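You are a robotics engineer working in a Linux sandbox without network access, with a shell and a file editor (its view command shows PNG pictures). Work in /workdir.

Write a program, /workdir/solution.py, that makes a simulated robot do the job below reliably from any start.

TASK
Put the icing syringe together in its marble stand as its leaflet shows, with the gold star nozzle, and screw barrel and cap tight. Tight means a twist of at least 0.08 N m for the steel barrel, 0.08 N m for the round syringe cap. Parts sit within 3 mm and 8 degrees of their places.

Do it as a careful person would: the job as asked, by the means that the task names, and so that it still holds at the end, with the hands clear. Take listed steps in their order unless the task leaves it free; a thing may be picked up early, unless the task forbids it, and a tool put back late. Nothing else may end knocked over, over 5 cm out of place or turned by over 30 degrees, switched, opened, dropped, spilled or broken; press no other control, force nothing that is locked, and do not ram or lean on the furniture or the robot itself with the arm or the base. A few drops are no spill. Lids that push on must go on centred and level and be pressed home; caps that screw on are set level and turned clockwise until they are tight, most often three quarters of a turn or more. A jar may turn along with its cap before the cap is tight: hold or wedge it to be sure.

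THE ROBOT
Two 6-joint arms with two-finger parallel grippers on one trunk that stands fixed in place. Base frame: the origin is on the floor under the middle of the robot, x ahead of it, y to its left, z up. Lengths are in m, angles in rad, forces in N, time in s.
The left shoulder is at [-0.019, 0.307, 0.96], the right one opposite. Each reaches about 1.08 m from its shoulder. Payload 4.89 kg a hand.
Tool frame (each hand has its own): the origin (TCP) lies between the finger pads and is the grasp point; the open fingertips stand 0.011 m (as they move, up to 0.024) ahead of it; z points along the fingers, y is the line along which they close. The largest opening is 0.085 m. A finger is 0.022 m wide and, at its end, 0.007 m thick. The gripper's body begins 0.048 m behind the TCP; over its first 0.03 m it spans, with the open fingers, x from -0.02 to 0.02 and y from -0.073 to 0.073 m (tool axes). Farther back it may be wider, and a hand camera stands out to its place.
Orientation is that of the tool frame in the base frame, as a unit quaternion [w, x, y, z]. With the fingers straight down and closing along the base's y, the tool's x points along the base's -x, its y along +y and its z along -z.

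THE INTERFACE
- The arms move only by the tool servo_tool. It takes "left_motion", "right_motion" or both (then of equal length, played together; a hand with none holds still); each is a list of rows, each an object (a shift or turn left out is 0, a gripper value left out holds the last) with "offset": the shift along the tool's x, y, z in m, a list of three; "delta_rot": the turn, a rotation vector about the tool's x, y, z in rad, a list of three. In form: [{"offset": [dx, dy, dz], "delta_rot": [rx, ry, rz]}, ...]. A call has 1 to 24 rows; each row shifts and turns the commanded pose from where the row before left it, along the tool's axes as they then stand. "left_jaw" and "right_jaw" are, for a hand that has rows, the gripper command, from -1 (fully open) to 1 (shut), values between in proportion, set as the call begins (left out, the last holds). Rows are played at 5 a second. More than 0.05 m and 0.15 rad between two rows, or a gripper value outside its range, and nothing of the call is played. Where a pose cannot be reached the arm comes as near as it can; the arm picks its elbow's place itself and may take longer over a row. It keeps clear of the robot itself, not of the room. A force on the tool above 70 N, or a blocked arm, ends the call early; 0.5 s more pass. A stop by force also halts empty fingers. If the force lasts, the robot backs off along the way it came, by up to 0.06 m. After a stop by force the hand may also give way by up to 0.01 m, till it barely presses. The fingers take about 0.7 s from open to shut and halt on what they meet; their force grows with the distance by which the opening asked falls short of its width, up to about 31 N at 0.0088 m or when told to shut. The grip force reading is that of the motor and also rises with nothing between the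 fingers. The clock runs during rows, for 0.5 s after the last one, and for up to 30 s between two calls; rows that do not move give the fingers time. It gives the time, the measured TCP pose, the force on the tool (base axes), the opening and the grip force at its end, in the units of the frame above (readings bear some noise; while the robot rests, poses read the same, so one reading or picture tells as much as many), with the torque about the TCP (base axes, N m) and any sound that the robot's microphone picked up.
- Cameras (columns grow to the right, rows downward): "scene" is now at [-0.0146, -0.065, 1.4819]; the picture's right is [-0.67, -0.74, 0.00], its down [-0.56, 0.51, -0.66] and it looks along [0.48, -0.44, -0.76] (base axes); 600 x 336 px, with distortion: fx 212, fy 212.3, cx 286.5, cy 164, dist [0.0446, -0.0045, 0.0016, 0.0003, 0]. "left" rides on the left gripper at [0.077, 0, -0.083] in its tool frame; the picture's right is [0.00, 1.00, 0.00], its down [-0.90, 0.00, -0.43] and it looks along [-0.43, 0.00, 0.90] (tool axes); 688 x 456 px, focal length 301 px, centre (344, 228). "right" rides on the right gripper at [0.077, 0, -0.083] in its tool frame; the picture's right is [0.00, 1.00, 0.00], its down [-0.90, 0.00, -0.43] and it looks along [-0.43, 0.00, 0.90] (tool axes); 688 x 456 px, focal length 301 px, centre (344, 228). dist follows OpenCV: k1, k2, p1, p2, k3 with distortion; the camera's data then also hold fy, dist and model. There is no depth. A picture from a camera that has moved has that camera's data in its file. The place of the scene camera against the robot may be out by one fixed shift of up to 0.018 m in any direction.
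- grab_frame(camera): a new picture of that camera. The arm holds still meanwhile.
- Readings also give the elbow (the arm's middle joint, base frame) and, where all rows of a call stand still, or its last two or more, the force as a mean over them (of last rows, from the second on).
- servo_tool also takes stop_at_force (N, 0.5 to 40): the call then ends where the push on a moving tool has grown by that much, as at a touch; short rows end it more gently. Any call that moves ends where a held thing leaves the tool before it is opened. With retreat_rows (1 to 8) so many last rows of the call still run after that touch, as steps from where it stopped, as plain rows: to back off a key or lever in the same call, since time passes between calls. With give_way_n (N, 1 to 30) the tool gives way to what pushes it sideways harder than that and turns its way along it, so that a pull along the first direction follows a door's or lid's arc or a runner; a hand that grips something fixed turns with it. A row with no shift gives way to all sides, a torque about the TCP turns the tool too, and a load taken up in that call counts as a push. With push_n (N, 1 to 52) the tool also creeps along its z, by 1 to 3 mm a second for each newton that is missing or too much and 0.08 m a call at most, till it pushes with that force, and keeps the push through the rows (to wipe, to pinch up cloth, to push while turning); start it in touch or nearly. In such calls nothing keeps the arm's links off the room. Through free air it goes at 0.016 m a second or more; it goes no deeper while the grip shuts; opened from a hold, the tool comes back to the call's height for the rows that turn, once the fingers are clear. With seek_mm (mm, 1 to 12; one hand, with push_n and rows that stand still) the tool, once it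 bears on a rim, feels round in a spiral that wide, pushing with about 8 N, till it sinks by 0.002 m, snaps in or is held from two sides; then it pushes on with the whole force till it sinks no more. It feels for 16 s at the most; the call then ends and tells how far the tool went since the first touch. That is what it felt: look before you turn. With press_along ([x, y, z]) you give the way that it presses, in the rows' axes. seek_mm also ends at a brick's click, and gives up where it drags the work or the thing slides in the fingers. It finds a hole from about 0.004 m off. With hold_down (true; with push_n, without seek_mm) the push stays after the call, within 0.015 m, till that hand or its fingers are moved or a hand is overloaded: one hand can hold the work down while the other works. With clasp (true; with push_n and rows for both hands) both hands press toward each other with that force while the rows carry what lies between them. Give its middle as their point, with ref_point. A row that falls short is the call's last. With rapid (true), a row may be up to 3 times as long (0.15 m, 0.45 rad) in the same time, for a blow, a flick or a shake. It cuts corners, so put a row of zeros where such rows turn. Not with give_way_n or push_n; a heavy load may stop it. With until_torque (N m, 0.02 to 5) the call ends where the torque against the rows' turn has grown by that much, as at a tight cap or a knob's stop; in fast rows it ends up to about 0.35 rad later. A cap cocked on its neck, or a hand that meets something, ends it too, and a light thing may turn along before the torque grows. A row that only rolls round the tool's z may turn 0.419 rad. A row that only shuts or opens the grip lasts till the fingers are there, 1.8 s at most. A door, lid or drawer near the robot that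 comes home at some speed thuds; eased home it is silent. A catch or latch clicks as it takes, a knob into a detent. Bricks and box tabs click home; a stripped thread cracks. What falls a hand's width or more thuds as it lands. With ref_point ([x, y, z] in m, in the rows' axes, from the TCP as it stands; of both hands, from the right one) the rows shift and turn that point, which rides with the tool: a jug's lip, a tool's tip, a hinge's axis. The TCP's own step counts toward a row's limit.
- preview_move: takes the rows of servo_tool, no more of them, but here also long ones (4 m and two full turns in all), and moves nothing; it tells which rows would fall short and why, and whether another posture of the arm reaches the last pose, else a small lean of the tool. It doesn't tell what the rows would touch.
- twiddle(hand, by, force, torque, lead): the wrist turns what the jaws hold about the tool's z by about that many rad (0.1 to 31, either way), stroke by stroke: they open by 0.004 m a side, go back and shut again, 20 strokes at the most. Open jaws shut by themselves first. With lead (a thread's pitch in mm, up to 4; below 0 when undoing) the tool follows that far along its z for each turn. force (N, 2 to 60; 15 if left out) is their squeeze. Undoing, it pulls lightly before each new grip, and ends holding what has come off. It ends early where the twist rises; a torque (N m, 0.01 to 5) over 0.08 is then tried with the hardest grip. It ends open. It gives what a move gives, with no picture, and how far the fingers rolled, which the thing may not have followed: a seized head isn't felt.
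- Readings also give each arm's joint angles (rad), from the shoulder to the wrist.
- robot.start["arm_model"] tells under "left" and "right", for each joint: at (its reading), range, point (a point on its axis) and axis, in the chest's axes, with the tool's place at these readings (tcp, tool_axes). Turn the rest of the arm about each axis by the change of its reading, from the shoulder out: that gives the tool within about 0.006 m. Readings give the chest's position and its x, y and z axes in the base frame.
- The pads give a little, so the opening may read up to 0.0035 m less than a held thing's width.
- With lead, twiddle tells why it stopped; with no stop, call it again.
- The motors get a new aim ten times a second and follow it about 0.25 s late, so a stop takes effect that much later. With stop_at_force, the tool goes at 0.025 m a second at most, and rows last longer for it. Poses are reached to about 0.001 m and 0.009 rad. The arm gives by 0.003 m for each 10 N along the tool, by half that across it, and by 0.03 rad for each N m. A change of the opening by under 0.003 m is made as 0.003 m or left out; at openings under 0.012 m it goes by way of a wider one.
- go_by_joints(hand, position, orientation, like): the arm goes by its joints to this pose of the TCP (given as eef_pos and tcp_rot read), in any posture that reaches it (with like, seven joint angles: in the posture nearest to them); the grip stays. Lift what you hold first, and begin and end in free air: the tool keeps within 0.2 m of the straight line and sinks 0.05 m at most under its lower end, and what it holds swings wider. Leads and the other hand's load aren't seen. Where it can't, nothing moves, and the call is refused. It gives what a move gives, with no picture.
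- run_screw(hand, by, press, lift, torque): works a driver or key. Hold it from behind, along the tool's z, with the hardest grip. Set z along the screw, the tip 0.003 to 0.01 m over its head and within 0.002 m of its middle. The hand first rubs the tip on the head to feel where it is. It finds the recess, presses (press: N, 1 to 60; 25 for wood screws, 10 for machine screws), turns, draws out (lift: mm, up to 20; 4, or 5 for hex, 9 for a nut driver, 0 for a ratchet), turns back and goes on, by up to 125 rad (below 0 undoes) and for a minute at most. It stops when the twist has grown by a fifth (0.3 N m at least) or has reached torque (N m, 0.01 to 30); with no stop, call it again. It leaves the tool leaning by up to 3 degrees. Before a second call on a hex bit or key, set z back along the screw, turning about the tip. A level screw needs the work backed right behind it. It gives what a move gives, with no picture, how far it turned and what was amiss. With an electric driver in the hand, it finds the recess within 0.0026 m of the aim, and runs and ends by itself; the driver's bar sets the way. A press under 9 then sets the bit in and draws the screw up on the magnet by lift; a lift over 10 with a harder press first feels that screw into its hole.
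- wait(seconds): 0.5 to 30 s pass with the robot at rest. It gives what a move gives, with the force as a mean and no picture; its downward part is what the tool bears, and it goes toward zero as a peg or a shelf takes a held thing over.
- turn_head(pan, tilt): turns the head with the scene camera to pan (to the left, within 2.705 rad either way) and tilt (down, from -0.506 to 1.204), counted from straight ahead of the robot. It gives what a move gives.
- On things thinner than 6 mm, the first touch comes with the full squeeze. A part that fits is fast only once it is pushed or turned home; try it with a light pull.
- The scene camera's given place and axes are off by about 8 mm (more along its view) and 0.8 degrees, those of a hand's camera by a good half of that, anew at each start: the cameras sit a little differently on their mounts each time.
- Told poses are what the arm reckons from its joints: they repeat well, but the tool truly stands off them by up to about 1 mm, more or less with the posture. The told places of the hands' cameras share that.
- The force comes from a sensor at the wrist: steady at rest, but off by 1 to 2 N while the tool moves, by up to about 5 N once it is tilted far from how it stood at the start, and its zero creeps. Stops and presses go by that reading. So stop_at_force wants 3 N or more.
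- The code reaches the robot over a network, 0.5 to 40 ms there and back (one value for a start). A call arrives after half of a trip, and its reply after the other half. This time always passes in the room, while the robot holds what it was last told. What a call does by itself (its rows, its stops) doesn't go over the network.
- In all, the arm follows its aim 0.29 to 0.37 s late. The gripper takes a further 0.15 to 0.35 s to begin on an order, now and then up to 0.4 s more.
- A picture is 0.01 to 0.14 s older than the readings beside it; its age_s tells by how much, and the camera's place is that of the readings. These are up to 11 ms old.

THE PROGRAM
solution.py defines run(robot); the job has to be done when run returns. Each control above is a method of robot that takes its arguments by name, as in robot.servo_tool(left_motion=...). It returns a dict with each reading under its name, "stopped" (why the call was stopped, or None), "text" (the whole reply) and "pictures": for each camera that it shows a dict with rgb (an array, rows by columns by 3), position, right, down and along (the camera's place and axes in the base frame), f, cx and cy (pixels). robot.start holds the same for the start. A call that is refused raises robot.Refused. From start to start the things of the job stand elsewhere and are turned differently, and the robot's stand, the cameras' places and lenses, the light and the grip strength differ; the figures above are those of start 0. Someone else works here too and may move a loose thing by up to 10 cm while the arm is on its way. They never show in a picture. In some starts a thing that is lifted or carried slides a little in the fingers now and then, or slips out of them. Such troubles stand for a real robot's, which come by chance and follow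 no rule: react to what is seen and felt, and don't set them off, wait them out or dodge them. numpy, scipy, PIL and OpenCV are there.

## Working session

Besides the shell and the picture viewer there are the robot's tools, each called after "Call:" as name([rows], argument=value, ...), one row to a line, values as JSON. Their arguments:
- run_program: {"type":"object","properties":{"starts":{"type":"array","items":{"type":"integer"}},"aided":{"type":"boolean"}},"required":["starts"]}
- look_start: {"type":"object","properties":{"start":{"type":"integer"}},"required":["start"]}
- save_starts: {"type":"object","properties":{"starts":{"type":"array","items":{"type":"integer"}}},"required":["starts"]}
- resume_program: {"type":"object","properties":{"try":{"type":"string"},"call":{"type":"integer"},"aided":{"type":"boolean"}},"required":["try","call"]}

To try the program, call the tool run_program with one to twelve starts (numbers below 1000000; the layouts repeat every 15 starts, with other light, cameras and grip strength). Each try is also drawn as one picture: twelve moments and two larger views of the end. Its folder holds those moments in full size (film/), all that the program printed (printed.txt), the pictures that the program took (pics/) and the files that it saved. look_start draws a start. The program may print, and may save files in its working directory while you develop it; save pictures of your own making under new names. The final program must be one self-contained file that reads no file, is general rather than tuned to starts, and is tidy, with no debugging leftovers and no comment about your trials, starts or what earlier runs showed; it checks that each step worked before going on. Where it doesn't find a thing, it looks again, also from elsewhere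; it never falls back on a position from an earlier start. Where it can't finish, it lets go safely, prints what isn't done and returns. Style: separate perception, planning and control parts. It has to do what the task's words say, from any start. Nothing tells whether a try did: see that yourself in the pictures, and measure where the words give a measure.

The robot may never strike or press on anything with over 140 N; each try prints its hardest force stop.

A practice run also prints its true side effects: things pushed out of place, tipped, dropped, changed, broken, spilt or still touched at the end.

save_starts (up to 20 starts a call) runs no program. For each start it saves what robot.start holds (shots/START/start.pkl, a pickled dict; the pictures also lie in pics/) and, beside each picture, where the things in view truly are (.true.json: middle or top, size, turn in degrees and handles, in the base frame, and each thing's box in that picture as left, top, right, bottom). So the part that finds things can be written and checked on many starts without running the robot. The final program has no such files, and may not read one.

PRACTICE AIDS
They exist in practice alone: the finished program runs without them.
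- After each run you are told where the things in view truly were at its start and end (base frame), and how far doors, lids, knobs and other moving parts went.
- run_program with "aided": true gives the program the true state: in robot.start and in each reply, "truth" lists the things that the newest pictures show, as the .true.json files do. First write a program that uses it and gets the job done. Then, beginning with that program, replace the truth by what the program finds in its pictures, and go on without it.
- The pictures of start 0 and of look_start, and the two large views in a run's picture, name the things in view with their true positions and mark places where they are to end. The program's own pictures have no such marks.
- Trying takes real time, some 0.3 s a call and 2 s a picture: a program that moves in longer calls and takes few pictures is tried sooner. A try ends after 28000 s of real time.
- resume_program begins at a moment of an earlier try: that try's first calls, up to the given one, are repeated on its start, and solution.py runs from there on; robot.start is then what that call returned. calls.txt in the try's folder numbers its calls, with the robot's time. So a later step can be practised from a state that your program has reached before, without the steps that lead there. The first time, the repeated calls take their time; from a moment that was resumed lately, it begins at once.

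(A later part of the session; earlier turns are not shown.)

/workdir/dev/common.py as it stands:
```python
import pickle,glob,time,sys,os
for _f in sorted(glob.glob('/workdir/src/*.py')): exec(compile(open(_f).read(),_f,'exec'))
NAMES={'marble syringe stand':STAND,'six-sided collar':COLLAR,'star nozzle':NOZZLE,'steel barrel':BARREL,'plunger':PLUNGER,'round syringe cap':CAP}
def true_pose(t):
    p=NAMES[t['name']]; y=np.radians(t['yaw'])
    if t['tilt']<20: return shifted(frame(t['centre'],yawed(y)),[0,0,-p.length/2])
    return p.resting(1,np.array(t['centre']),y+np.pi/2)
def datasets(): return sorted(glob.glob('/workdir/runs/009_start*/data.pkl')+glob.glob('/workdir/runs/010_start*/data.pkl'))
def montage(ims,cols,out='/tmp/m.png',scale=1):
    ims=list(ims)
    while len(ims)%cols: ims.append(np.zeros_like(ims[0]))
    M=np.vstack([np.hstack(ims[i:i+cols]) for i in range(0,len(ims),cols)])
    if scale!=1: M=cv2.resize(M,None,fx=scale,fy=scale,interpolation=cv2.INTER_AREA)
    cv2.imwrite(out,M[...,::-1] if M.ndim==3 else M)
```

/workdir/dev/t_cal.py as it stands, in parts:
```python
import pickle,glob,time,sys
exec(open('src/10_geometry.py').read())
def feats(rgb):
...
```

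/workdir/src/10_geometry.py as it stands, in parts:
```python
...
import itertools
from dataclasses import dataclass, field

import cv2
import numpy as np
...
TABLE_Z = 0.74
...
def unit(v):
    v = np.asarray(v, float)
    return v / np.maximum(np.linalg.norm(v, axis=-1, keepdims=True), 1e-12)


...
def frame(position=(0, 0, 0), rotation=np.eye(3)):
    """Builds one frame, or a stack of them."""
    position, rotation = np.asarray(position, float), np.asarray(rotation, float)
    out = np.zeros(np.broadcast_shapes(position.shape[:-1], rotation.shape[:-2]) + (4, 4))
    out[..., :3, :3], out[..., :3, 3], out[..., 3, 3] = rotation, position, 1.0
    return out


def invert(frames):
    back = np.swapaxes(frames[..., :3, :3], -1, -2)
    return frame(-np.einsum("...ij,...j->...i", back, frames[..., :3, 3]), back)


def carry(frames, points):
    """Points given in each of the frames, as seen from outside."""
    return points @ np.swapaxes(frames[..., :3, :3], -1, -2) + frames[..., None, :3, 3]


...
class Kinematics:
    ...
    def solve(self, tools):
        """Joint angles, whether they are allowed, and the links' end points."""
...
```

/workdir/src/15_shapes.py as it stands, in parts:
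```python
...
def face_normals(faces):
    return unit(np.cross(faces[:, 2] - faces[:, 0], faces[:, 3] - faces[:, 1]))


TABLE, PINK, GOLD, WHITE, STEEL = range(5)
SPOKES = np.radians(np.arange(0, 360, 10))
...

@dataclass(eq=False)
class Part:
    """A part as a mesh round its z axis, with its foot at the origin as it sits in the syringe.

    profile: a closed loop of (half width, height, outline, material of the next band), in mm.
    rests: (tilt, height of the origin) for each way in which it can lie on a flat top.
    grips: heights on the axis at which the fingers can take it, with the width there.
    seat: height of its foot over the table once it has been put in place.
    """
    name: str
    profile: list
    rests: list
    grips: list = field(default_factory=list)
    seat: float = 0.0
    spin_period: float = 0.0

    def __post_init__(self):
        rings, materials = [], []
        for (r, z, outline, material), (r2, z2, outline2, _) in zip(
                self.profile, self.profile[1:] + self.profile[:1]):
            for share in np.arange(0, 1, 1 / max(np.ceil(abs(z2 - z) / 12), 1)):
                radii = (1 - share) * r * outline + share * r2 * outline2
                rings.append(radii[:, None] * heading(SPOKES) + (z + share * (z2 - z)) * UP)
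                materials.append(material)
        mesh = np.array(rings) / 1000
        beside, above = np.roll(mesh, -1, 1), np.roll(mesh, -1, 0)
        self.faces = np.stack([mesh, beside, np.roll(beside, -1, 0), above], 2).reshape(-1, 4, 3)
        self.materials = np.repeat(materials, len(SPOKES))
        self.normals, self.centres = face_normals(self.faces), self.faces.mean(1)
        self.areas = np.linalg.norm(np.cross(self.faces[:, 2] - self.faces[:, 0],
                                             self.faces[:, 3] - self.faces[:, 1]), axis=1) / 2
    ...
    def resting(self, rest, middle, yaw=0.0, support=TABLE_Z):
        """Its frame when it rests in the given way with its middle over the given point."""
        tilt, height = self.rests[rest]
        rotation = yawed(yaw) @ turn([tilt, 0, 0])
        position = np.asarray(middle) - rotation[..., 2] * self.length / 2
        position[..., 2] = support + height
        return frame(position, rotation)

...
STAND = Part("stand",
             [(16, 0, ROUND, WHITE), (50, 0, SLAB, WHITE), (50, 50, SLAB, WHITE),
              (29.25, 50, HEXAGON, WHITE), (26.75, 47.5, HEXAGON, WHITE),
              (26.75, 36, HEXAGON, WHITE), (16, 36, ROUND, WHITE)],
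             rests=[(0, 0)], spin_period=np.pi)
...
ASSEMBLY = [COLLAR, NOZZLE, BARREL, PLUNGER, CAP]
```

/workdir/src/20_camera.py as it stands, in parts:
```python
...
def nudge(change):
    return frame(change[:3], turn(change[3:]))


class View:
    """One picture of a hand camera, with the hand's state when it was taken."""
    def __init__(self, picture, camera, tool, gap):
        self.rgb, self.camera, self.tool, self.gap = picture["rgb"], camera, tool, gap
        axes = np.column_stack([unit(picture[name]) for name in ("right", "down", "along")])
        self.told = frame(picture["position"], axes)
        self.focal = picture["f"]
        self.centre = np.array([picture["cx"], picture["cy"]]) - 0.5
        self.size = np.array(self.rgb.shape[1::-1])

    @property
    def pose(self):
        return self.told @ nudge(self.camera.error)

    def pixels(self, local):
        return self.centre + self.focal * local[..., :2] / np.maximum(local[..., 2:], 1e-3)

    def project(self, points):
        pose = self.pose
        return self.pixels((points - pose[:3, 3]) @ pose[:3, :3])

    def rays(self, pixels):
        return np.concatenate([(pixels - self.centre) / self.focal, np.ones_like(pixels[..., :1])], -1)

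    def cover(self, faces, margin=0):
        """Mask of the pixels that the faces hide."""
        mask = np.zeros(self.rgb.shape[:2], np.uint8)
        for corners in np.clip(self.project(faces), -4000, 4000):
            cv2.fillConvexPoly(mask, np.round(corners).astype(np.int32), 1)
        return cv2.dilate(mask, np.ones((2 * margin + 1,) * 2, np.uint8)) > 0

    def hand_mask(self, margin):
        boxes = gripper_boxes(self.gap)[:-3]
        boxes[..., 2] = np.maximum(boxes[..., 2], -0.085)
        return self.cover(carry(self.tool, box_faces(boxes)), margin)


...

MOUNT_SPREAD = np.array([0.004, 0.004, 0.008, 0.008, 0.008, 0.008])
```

View /tmp/m.png

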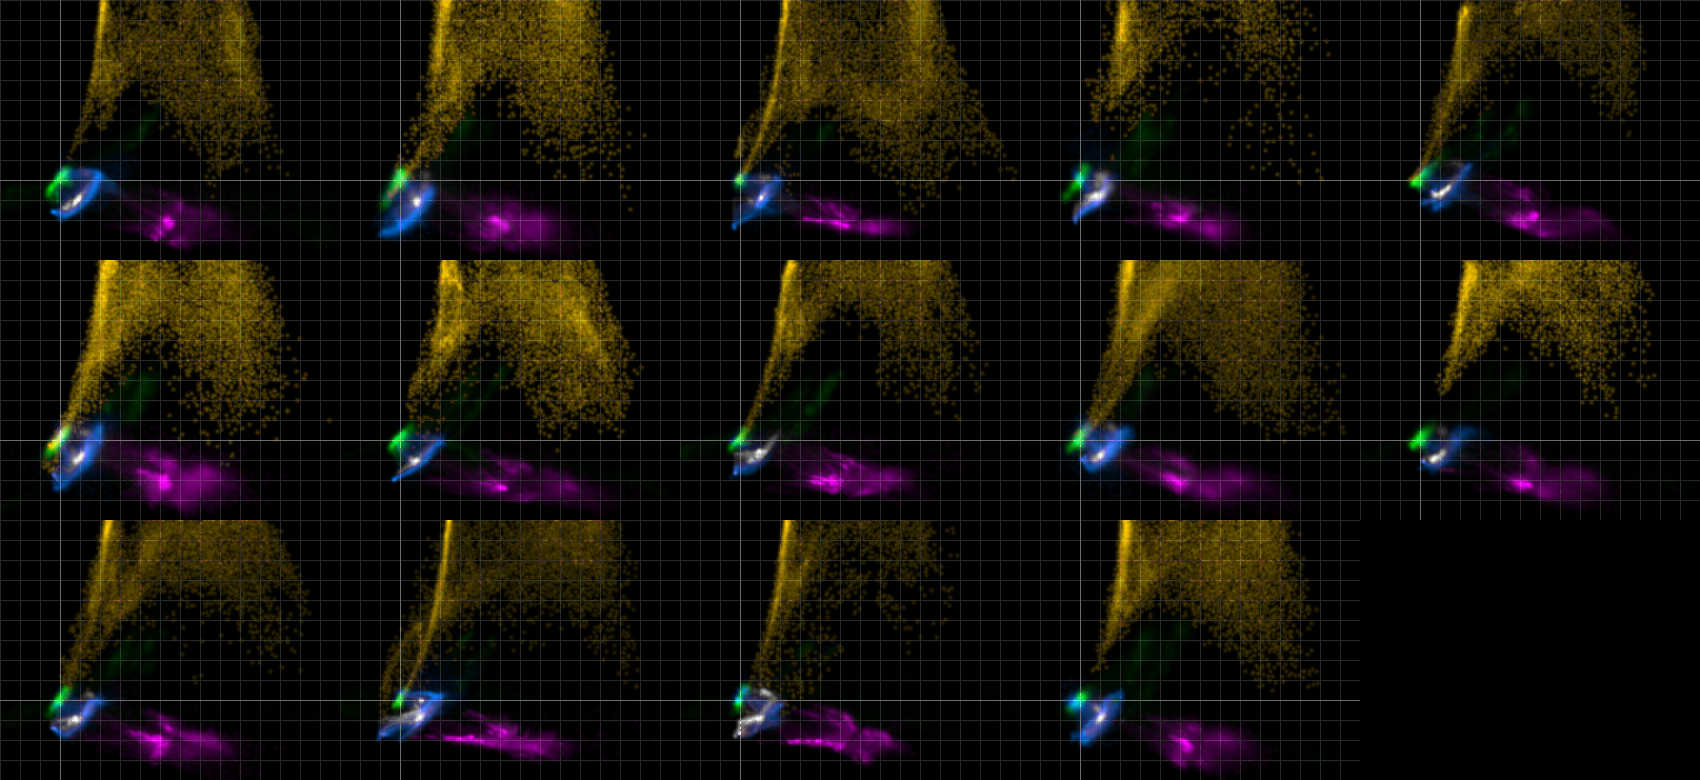

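```bash
cd /workdir && sed -i 's/^TABLE, PINK, GOLD, WHITE, STEEL = range(5)/TABLE, PINK, GOLD, GREY = range(4)/; s/WHITE)/GREY)/g; s/STEEL)/GREY)/g' src/15_shapes.py && python3 - <<'E'
s=open('src/20_camera.py').read()
s=s.replace('''

MOUNT_SPREAD = np.array([0.004, 0.004, 0.008, 0.008, 0.008, 0.008])
''','')
s=s.replace('''@dataclass
class Camera:''','''MOUNT_SPREAD = np.array([0.004, 0.004, 0.008, 0.008, 0.008, 0.008])


def ramp(value, zero, one):
    return np.clip((value - zero) / (one - zero), 0, 1)


def sample(image, pixels):
    """The image's values at pixels given as a table of any two dimensions."""
    return cv2.remap(image, np.float32(pixels), None, cv2.INTER_LINEAR, borderMode=cv2.BORDER_REPLICATE)


@dataclass
class Camera:''')
s=s.replace('''        self.size = np.array(self.rgb.shape[1::-1])
''','''        self.size = np.array(self.rgb.shape[1::-1])
        self.shades = np.log(cv2.GaussianBlur(np.float32(self.rgb), (0, 0), 0.7) + 8)
        self.chroma = self.shades[..., [0, 2]] - self.shades[..., [1]]
''')
s=s.replace('''    def pixels(self, local):''','''    @cached_property
    def materials(self):
        """How much each pixel looks like table, pink, gold and grey, judged against the table."""
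        red, blue = np.moveaxis(self.chroma - self.camera.table_colour, -1, 0)
        magenta, cool = red + 0.6 * blue, blue - 0.6 * red
        plain = ramp(cool, -0.28, -0.16)
        return np.float32(np.stack([
            ramp(np.abs(magenta), 0.085, 0.045) * plain * ramp(cool, 0.3, 0.2),
            ramp(magenta, 0.24, 0.42) * ramp(blue, -0.02, 0.1) * ramp(red, 1.2, 0.95),
            ramp(blue, -0.3, -0.55),
            ramp(magenta, 0.04, 0.09) * ramp(magenta, 0.36, 0.26) * plain], -1))

    @cached_property
    def clear(self):
        """One where the hand is out of the way, and zero on the picture's border."""
        mask = np.float32(~self.hand_mask(2))
        mask[:2] = mask[-2:] = mask[:, :2] = mask[:, -2:] = 0
        return mask

    def pixels(self, local):''')
s=s.replace('''    def cover(self''','''    def flatten(self, image, grid, height):
        """The image as cast on the level plane at this height, on the cells of the grid."""
        pose = self.pose
        lens = np.array([[self.focal, 0, self.centre[0]], [0, self.focal, self.centre[1]], [0, 0, 1]])
        plane = np.column_stack([[0, grid.step, 0], [grid.step, 0, 0], [*grid.corner, height] - pose[:3, 3]])
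        warp = lens @ pose[:3, :3].T @ plane
        cells = np.arange(grid.size)
        ahead = warp[2, 0] * cells + warp[2, 1] * cells[:, None] + warp[2, 2] > 0.02
        flat = cv2.warpPerspective(image, warp, (grid.size,) * 2, flags=cv2.INTER_LINEAR | cv2.WARP_INVERSE_MAP)
        flat[~ahead] = 0
        return flat

    def cover(self''')
s+='''

@dataclass
class Grid:
    """Square cells over the work area."""
    corner: np.ndarray
    step: float = 0.005
    size: int = 200

    @cached_property
    def points(self):
        return self.corner + self.step * np.moveaxis(np.indices((self.size,) * 2), 0, -1)

    def cells(self, points):
        return np.clip(np.round((points[..., :2] - self.corner) / self.step).astype(int), 0, self.size - 1)

    def at(self, values, points):
        cells = self.cells(points)
        return values[cells[..., 0], cells[..., 1]]


def learn_table_colour(views, grid):
    """The commonest colour in the middle of the work area is the table's."""
    middle = np.linalg.norm(grid.points - grid.points.mean((0, 1)), axis=-1) < 0.25
    colours = np.concatenate([view.flatten(view.chroma, grid, TABLE_Z)[
        middle & (view.flatten(view.clear, grid, TABLE_Z) > 0.99)] for view in views])
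    trials = colours[::len(colours) // 300 + 1]
    colour = max(trials, key=lambda trial: np.sum(np.linalg.norm(colours[::10] - trial, axis=1) < 0.05))
    views[0].camera.table_colour = np.median(colours[np.linalg.norm(colours - colour, axis=1) < 0.07], 0)
'''
open('src/20_camera.py','w').write(s)
s=open('src/10_geometry.py').read()
s=s.replace("from dataclasses import dataclass, field\n","from dataclasses import dataclass, field\nfrom functools import cached_property\n")
open('src/10_geometry.py','w').write(s)
E
cat > src/25_fit.py <<'E'


RESTING = np.array([0.02, 0.02, 1e-5, 1e-4, 1e-4, 0.5])
LOOSE = np.array([0.01, 0.01, 0.01, 0.2, 0.2, 0.2])
IN_HAND = np.array([0.005, 0.001, 0.005, 0.008, 0.04, 0.008])


@dataclass(eq=False)
class Sighting:
    """A part at a pose. spread tells how far a fit may shift and turn it along the given axes."""
    part: Part
    pose: np.ndarray
    spread: np.ndarray = field(default_factory=lambda: RESTING)
    axes: np.ndarray = field(default_factory=lambda: np.eye(3))
    score: float = 0.0

    @property
    def middle(self):
        return self.part.middle(self.pose)

    @property
    def tilt(self):
        return np.arccos(np.clip(self.pose[2, 2], -1, 1))

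    def faces_toward(self, view):
        """The faces that are turned to the camera, in the camera's frame, and which they are."""
        local = invert(view.pose) @ self.pose
        front = np.sum((invert(local)[:3, 3] - self.part.centres) * self.part.normals, 1) > 0
        return carry(local, self.part.faces[front]), front


def first_hits(rays, faces):
    """For each ray, the multiple of it at which it first meets one of the faces."""
    if not len(faces):
        return np.full(len(rays), np.inf)
    walls = np.cross(faces, np.roll(faces, -1, 1))
    inside = (np.float32(rays) @ np.float32(walls.transpose(1, 2, 0)) <= 0).all(0)
    ray, face = np.nonzero(inside)
    normals = face_normals(faces)
    hits = np.full(len(rays), np.inf)
    np.minimum.at(hits, ray, np.sum(normals * faces[:, 0], 1)[face] / np.sum(rays[ray] * normals[face], 1))
    return hits


def unhidden(points, view, sighting, others):
    """Which of the sighting's points, given in the camera's frame, the picture can show."""
    seen = (points[:, 2] > 0.03) & (sample(view.clear, view.pixels(points)[None])[0] > 0.99)
    eye = view.pose[:3, 3]
    sight = unit(sighting.middle - eye)
    for other in [sighting] + [other for other in others if other.part is not sighting.part]:
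        room = other.part.radius + other.part.length / 2 + sighting.part.radius + sighting.part.length / 2
        if np.linalg.norm(np.cross(other.middle - eye, sight)) < room:
            seen[seen] = first_hits(points[seen], other.faces_toward(view)[0]) > 0.994
    return seen


def find_edges(sighting, view, reach, others):
    """Looks up to reach pixels to both sides of the part's edges for their match in the picture.

    Returns points on the edges in the camera's frame, the edges' normals in the picture, how far
    along those the matches lie, how clear they are and which edges belong to the outline.
    """
    part = sighting.part
    faces, front = sighting.faces_toward(view)
    facing = front[part.sides]
    chosen = np.flatnonzero((facing[:, 0] != facing[:, 1]) | (part.creases & facing[:, 0]))
    ends = carry(invert(view.pose) @ sighting.pose, part.edges[chosen])
    seen = unhidden(ends.mean(1), view, sighting, others)
    if not seen.any():
        return None
    chosen, ends = chosen[seen], ends[seen]
    points, stretch = ends.mean(1), np.diff(view.pixels(ends), axis=1)[:, 0]
    pixels, along = view.pixels(points), unit(stretch)
    normals = along[:, ::-1] * [1, -1]
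    ahead, behind = (np.isfinite(first_hits(view.rays(pixels + way * normals), faces)) for way in (0.7, -0.7))
    normals[ahead & ~behind] *= -1
    outline = ahead != behind

    steps = np.arange(-reach - 2, reach + 2.1, 0.5)
    line = pixels[:, None] + steps[:, None] * normals[:, None]
    shades = sum(sample(view.shades, line + way * along[:, None]) for way in (-1.5, 0, 1.5)) / 3
    slope = shades[:, 5:-3] - shades[:, 3:-5]
    grey = slope.mean(-1, keepdims=True)
    strength = np.sqrt(grey[..., 0] ** 2 + 2 * np.sum((slope - grey) ** 2, -1))
    material = part.materials[part.sides[chosen, np.argmax(facing[chosen], 1)]]
    likeness = sample(view.materials, line)[np.arange(len(line)), :, material]
    border = np.where(outline[:, None], 0.1 + likeness[:, :-8] * (1 - likeness[:, 8:]), 1)
    peaks = np.zeros_like(strength, bool)
    peaks[:, 1:-1] = (strength[:, 1:-1] >= strength[:, :-2]) & (strength[:, 1:-1] > strength[:, 2:])
    merit = peaks * np.sqrt(strength) * border * np.exp(-0.5 * (steps[4:-4] / reach) ** 2)
    merit *= sample(view.clear, line[:, 4:-4]) > 0.99
    rows, best = np.arange(len(line)), np.clip(merit.argmax(1), 1, merit.shape[1] - 2)
    before, peak, after = (strength[rows, best + way] for way in (-1, 0, 1))
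    offsets = steps[4:-4][best] + np.clip(0.25 * (after - before) / (2 * peak - before - after + 1e-9), -0.3, 0.3)
    clarity = ramp(peak, 0.012, 0.05) * (merit[rows, best] > 0)
    lengths = np.minimum(np.linalg.norm(stretch, axis=1), 8)
    return points, normals, offsets, clarity, lengths, outline


def refine(sightings, views, reaches=(10, 5, 3, 2), others=(), mount=False):
    """Moves the parts, and with mount the camera too, till their edges lie on the pictures'."""
    spread = np.concatenate([sighting.spread for sighting in sightings]
                            + [MOUNT_SPREAD / 2 if mount else np.full(6, 1e-9)])
    moved = np.zeros(len(spread))
    for reach in reaches:
        slopes, misses, weights = [np.zeros((0, len(spread)))], [[]], [[]]
        for (number, sighting), view in itertools.product(enumerate(sightings), views):
            edges = find_edges(sighting, view, reach, [*others, *sightings])
            if edges is None:
                continue
            points, normals, offsets, clarity, lengths, outline = edges
            pull = np.column_stack([normals, -np.sum(normals * points[:, :2], 1) / points[:, 2]])
            pull *= view.focal / points[:, 2:]
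            to_camera = invert(view.pose)
            axes, lever = to_camera[:3, :3] @ sighting.axes, points - carry(to_camera, sighting.middle[None])
            slope = np.zeros((len(points), len(spread)))
            slope[:, 6 * number:6 * number + 6] = np.hstack([pull @ axes, np.cross(lever, pull) @ axes])
            slope[:, -6:] = -np.hstack([pull, np.cross(points, pull)])
            slopes.append(slope * spread)
            misses.append(offsets)
            weights.append(clarity * lengths / 8 * np.where(outline, 1, 0.7 if reach <= 3 else 0.1))
        slopes, misses, weights = map(np.concatenate, (slopes, misses, weights))
        change = np.zeros(len(spread))
        for tolerance in reach * np.array([1, 0.5, 0.3, 0.3]):
            weighted = slopes.T * weights / (1 + ((misses - slopes @ change) / tolerance) ** 2)
            change = np.linalg.solve(weighted @ slopes + np.eye(len(spread)), weighted @ misses - moved)
        moved += change
        *changes, mount_change = (change * spread).reshape(-1, 6)
        for sighting, step in zip(sightings, changes):
            pivot = frame(sighting.middle, sighting.axes)
            sighting.pose = pivot @ nudge(step) @ invert(pivot) @ sighting.pose
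        views[0].camera.error = views[0].camera.error + mount_change


def agreement(sighting, views, others=()):
    """From 0 to 1: how well the pictures bear out the part's edges and colours. None if unseen."""
    part, sums = sighting.part, np.zeros((6, 2))
    for view in views:
        edges = find_edges(sighting, view, 3, others)
        if edges is None:
            continue
        _, _, offsets, clarity, lengths, outline = edges
        matched = clarity * ramp(np.abs(offsets), 1.8, 0.8)
        sums[0] += [matched @ (lengths * outline), lengths @ outline]
        sums[1] += [matched @ lengths, lengths.sum()]
        faces, front = sighting.faces_toward(view)
        points = faces.mean(1)
        areas = -np.sum(face_normals(faces) * points, 1) * part.areas[front] / points[:, 2] ** 3
        areas *= unhidden(points, view, sighting, others)
        materials = part.materials[front]
        likeness = sample(view.materials, view.pixels(points)[None])[0, np.arange(len(points)), materials]
        np.add.at(sums, 2 + materials, np.column_stack([likeness * areas, areas]))
    if sums[1, 1] < 60:
        return None
    shares = sums[:, 0] / np.maximum(sums[:, 1], 1e-9)
    return shares[:2].mean() * np.sqrt(shares[2:][sums[2:, 1] > 0].min(initial=1))


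class Volume:
    """The pictures' materials, fused on level layers over the table."""
    LAYER = 0.008

    def __init__(self, views, grid):
        self.views, self.grid = views, grid
        masked = [view.materials * view.clear[..., None] for view in views]
        shares, counts = [], []
        for height in TABLE_Z + self.LAYER * np.arange(26):
            count = sum(view.flatten(view.clear, grid, height) for view in views)
            total = sum(view.flatten(image, grid, height) for view, image in zip(views, masked))
            shares.append(np.moveaxis(total, -1, 0) / (count + 0.2))
            counts.append(count)
        self.shares, self.counts = np.array(shares), np.array(counts)

    def candidates(self, part, rest, support, count=3):
        """The places where the part, resting in the given way, would best explain the colours."""
        random = np.random.default_rng(0)
        groups = [np.flatnonzero(part.materials == material) for material in np.unique(part.materials)]
        faces = np.concatenate([random.choice(group, 40, p=part.areas[group] / part.areas[group].sum())
                                for group in groups])
        period = 2 * np.pi if part.rests[rest][0] % np.pi else part.spin_period
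        yaws = np.arange(0, period + 0.01, np.radians(10))
        margin, size = 20, self.grid.size
        scores = np.zeros((len(yaws), size - 2 * margin, size - 2 * margin), np.float32)
        sharp = self.shares ** 3
        for score, yaw in zip(scores, yaws):
            pose = part.resting(rest, np.zeros(3), yaw, support - TABLE_Z)
            centres, normals = carry(pose, part.centres[faces]), part.normals[faces] @ pose[:3, :3].T
            outer = (np.sum(part.normals[faces, :2] * part.centres[faces, :2], 1) > -1e-4) & (np.abs(normals[:, 2]) < 0.8)
            for points, materials, weight in (
                    (centres - 0.002 * normals, part.materials[faces], 1 / len(faces)),
                    ((centres + 0.012 * unit(normals * [1, 1, 0]))[outer], part.materials[faces][outer], -1 / outer.sum())):
                cells = np.round(points / [self.grid.step, self.grid.step, self.LAYER]).astype(int)
                for (i, j, layer), material in zip(cells + [margin, margin, 0], materials):
                    score += weight * sharp[min(layer, len(sharp) - 1), material, i:i + len(score), j:j + len(score)]
        best, found = scores.max(0), []
        peaks = np.argwhere((best == ndimage.maximum_filter(best, 7)) & (best > 0.5 * best.max()) & (best > 0.05))
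        for i, j in sorted(peaks, key=lambda cell: -best[tuple(cell)])[:count]:
            middle = np.append(self.grid.points[i + margin, j + margin], 0)
            found.append(Sighting(part, part.resting(rest, middle, yaws[scores[:, i, j].argmax()], support), score=best[i, j]))
        return found
E
cat > dev/t_det.py <<'E'
exec(open('dev/common.py').read())
cal=pickle.load(open('dev/cal.pkl','rb'))
def load(f):
    d=pickle.load(open(f,'rb')); cam=Camera(cal[f].copy())
    V=[View(l['pic'],cam,l['tool'],l['gap']) for l in d['log']]
    n=sum(l['tag']=='survey' for l in d['log'])
    sc=d['start']['pictures']['scene']; C=sc['position']+sc['along']*(TABLE_Z-sc['position'][2])/sc['along'][2]; C=C+0.06*unit(C*[1,1,0])
    grid=Grid(C[:2]-0.5); learn_table_colour(V[:n],grid)
    T={}
    for l in d['log'][:n]:
        for t in l['truth']:
            if t['name'] in NAMES: T[NAMES[t['name']]]=t
    return d,V,n,grid,T
if __name__=='__main__':
  for f in datasets()[int(sys.argv[1]):int(sys.argv[2])]:
    d,V,n,grid,T=load(f); t0=time.time()
    vol=Volume(V[:n],grid); t1=time.time()
    print(f[22:-9],V[0].camera.table_colour.round(2),'%.1fs'%(t1-t0))
    for p in [STAND]+ASSEMBLY:
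        t1=time.time(); out=[]
        for r in range(len(p.rests)):
            for s in vol.candidates(p,r,TABLE_Z):
                s0=s.score; refine([s],V[:n]); a=agreement(s,V[:n]) or 0
                out.append((a,r,s0,np.linalg.norm((s.middle-T[p]['centre'])[:2])*1000))
        out.sort(reverse=True)
        print('  ',p.name[-7:].ljust(7),'%.1fs'%(time.time()-t1),len(out),' | '.join('%.2f r%d v%.2f e%.1f'%o for o in out[:4]))
E
python3 dev/t_det.py 0 4
```

```text
t1 [ 0.04 -0.16] 0.4s
   stand   0.3s 3 0.84 r0 v0.74 e1.2 | 0.27 r0 v0.44 e258.2 | 0.15 r0 v0.44 e161.5
   collar  0.5s 7 0.91 r0 v0.90 e0.4 | 0.73 r2 v0.84 e0.4 | 0.35 r2 v0.86 e162.4 | 0.34 r1 v0.58 e0.6
    nozzle 0.4s 8 0.63 r0 v0.28 e406.2 | 0.62 r1 v0.34 e407.1 | 0.60 r0 v0.28 e389.9 | 0.58 r1 v0.38 e384.1
   barrel  0.5s 6 0.67 r1 v0.57 e2.1 | 0.47 r1 v0.54 e456.3 | 0.46 r1 v0.52 e273.7 | 0.31 r0 v0.33 e330.6
   plunger 0.5s 4 0.76 r0 v0.55 e0.2 | 0.20 r1 v0.43 e61.6 | 0.05 r1 v0.30 e115.6 | 0.02 r1 v0.31 e166.7
   cap     0.5s 7 0.78 r0 v0.82 e0.9 | 0.61 r2 v0.82 e0.9 | 0.55 r2 v0.84 e163.1 | 0.52 r0 v0.79 e162.8
t3 [ 0.08 -0.27] 0.3s
   stand   0.2s 2 0.86 r0 v0.85 e0.8 | 0.31 r0 v0.49 e294.7
   collar  0.5s 7 0.90 r0 v0.86 e1.7 | 0.76 r2 v0.82 e1.8 | 0.37 r2 v0.80 e113.8 | 0.36 r1 v0.52 e5.6
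    nozzle 0.3s 3 0.41 r0 v0.27 e1.7 | 0.30 r2 v0.22 e6.1 | 0.29 r1 v0.21 e14.9
   barrel  0.5s 6 0.69 r1 v0.64 e1.2 | 0.39 r1 v0.53 e157.8 | 0.32 r1 v0.53 e98.8 | 0.25 r0 v0.43 e258.2
   plunger 0.5s 4 0.74 r0 v0.51 e0.6 | 0.21 r1 v0.38 e257.0 | 0.15 r1 v0.36 e219.4 | 0.10 r1 v0.34 e260.6
   cap     0.5s 7 0.71 r0 v0.77 e1.5 | 0.57 r2 v0.85 e111.1 | 0.57 r0 v0.77 e111.0 | 0.54 r2 v0.79 e1.5
t15 [ 0.03 -0.25] 0.3s
   stand   0.3s 3 0.48 r0 v0.64 e14.2 | 0.40 r0 v0.51 e472.9 | 0.20 r0 v0.46 e494.7
   collar  0.3s 4 0.35 r2 v0.78 e324.1 | 0.30 r0 v0.63 e324.5 | 0.25 r1 v0.41 e329.4 | 0.20 r1 v0.22 e487.7
    nozzle 0.2s 1 0.08 r0 v0.06 e1003.7
   barrel  0.5s 6 0.48 r1 v0.50 e474.0 | 0.36 r1 v0.51 e526.2 | 0.30 r1 v0.49 e555.7 | 0.29 r0 v0.42 e561.4
   plunger 0.7s 6 0.77 r0 v0.24 e0.2 | 0.17 r1 v0.32 e205.1 | 0.15 r1 v0.35 e211.6 | 0.03 r1 v0.31 e114.8
   cap     0.4s 5 0.75 r0 v0.79 e0.3 | 0.51 r2 v0.77 e0.3 | 0.45 r1 v0.20 e315.6 | 0.25 r1 v0.29 e237.6
t17 [ 0.02 -0.24] 0.3s
   stand   0.2s 2 0.83 r0 v0.87 e0.8 | 0.17 r0 v0.50 e316.7
   collar  0.4s 6 0.89 r0 v0.90 e0.8 | 0.72 r2 v0.79 e0.7 | 0.33 r2 v0.75 e120.8 | 0.32 r1 v0.52 e5.7
    nozzle 0.4s 4 0.38 r0 v0.30 e1.8 | 0.34 r2 v0.30 e4.9 | 0.28 r1 v0.22 e15.9 | 0.27 r1 v0.21 e11.0
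   barrel  0.5s 6 0.63 r1 v0.53 e0.1 | 0.41 r1 v0.53 e184.9 | 0.38 r1 v0.55 e317.8 | 0.25 r0 v0.30 e429.7
   plunger 0.7s 5 0.69 r0 v0.36 e0.9 | 0.19 r1 v0.35 e303.8 | 0.15 r1 v0.31 e313.6 | 0.12 r1 v0.32 e315.3
   cap     0.5s 7 0.73 r0 v0.68 e1.7 | 0.57 r2 v0.62 e1.6 | 0.53 r2 v0.80 e119.0 | 0.52 r0 v0.75 e119.0
```

```bash
cd /workdir && cat > /tmp/a.py <<'E'
__name__='x'
exec(open('dev/t_det.py').read())
ims=[]
for f in [datasets()[i] for i in (0,2)]:
    d,V,n,grid,T=load(f); print(grid.corner+.5,{p.name:t['centre'] for p,t in T.items()})
    vol=Volume(V[:n],grid)
    pal=np.array([[0,120,0],[255,80,200],[255,220,0],[200,200,255]])
    tot=sum(v.flatten(np.float32(v.rgb)*v.clear[...,None],grid,.75) for v in V[:n])/(sum(v.flatten(v.clear,grid,.75) for v in V[:n])[...,None]+.01)
    ims+=[cv2.resize(np.uint8(np.clip(x,0,255))[::-1,::-1],(688,688),interpolation=cv2.INTER_NEAREST)[116:-116] for x in(tot,np.einsum('mij,mk->ijk',vol.shares[2]**2,pal))]
    v=V[0]; ims+=[v.rgb,np.uint8(np.clip(v.materials@pal,0,255))]
montage(ims,4,scale=.7)
E
python3 /tmp/a.py
```

```text
[ 0.75603408 -0.1892648 ] {'stand': [0.865, -0.089, 0.765], 'collar': [0.708, -0.323, 0.754], 'star nozzle': [0.774, 0.085, 0.759], 'plunger': [0.796, -0.276, 0.809], 'barrel': [0.581, -0.091, 0.762], 'cap': [0.647, -0.173, 0.749]}
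[ 0.6691544  -0.90211384] {'stand': [0.597, -0.551, 0.765], 'collar': [0.568, -0.368, 0.754], 'star nozzle': [0.455, -0.335, 0.759], 'plunger': [0.737, -0.519, 0.809], 'barrel': [0.509, -0.447, 0.762], 'cap': [0.699, -0.665, 0.749]}
```

View /tmp/m.png

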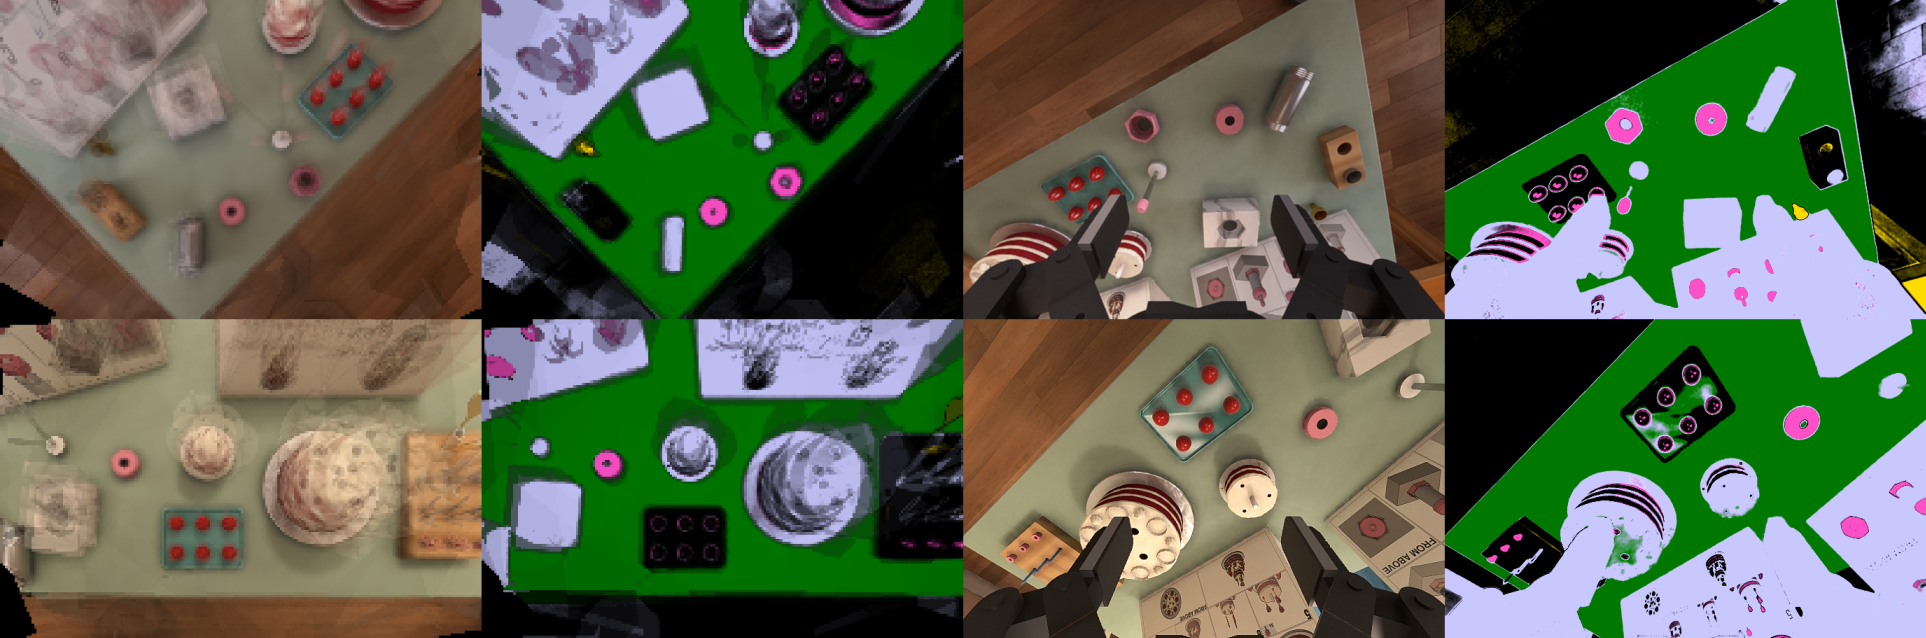

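```bash
cd /workdir && cat > dev/t_zoom.py <<'E'
__name__='x'
exec(open('dev/t_det.py').read())
def crop(v,s,size=340,over=True,others=()):
    P=v.project(carry(s.pose,s.part.centres)); c=(P.max(0)+P.min(0))/2; z=size/((P.max(0)-P.min(0)).max()+14)
    A=np.array([[z,0,size/2-z*c[0]],[0,z,size/2-z*c[1]]]); im=cv2.warpAffine(np.uint8(255*(v.rgb/255)**.65),A,(size,size),flags=cv2.INTER_CUBIC)
    e=find_edges(s,v,2,others)
    if over and e is not None:
        for p,o in zip((v.pixels(e[0])-c)*z+size/2,e[5]): cv2.circle(im,tuple(np.int32(p*16)),14,(0,0,255) if o else (0,255,255),-1,cv2.LINE_AA,4)
    return im
def joint(f):
    d,V,n,grid,T=load(f); S={p:Sighting(p,true_pose(t)) for p,t in T.items()}
    refine(list(S.values()),V[:n],(5,3,2,2),mount=True)
    refine(list(S.values()),V[:n+13],(3,2,2),mount=True)
    return d,V,n,S,T
if sys.argv[1:]:
  ims=[]
  for k in map(int,sys.argv[1:]):
    d,V,n,S,T=joint(datasets()[k])
    for p,s in S.items():
        nm=T[p]['name']; I=[i for i,l in enumerate(d['log']) if l['tag']==nm]
        ims.append(crop(V[I[0]],s))
    for p in(COLLAR,NOZZLE,PLUNGER,CAP,NOZZLE,COLLAR):
        I=[i for i,l in enumerate(d['log']) if l['tag']=='at '+T[p]['name']]
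        ims.append(crop(V[I[0]],S[p],over=len(ims)%12<10) if I else ims[0]*0)
  montage(ims,6,scale=.95)
E
python3 dev/t_zoom.py 5 12
```

```text
(no output)
```

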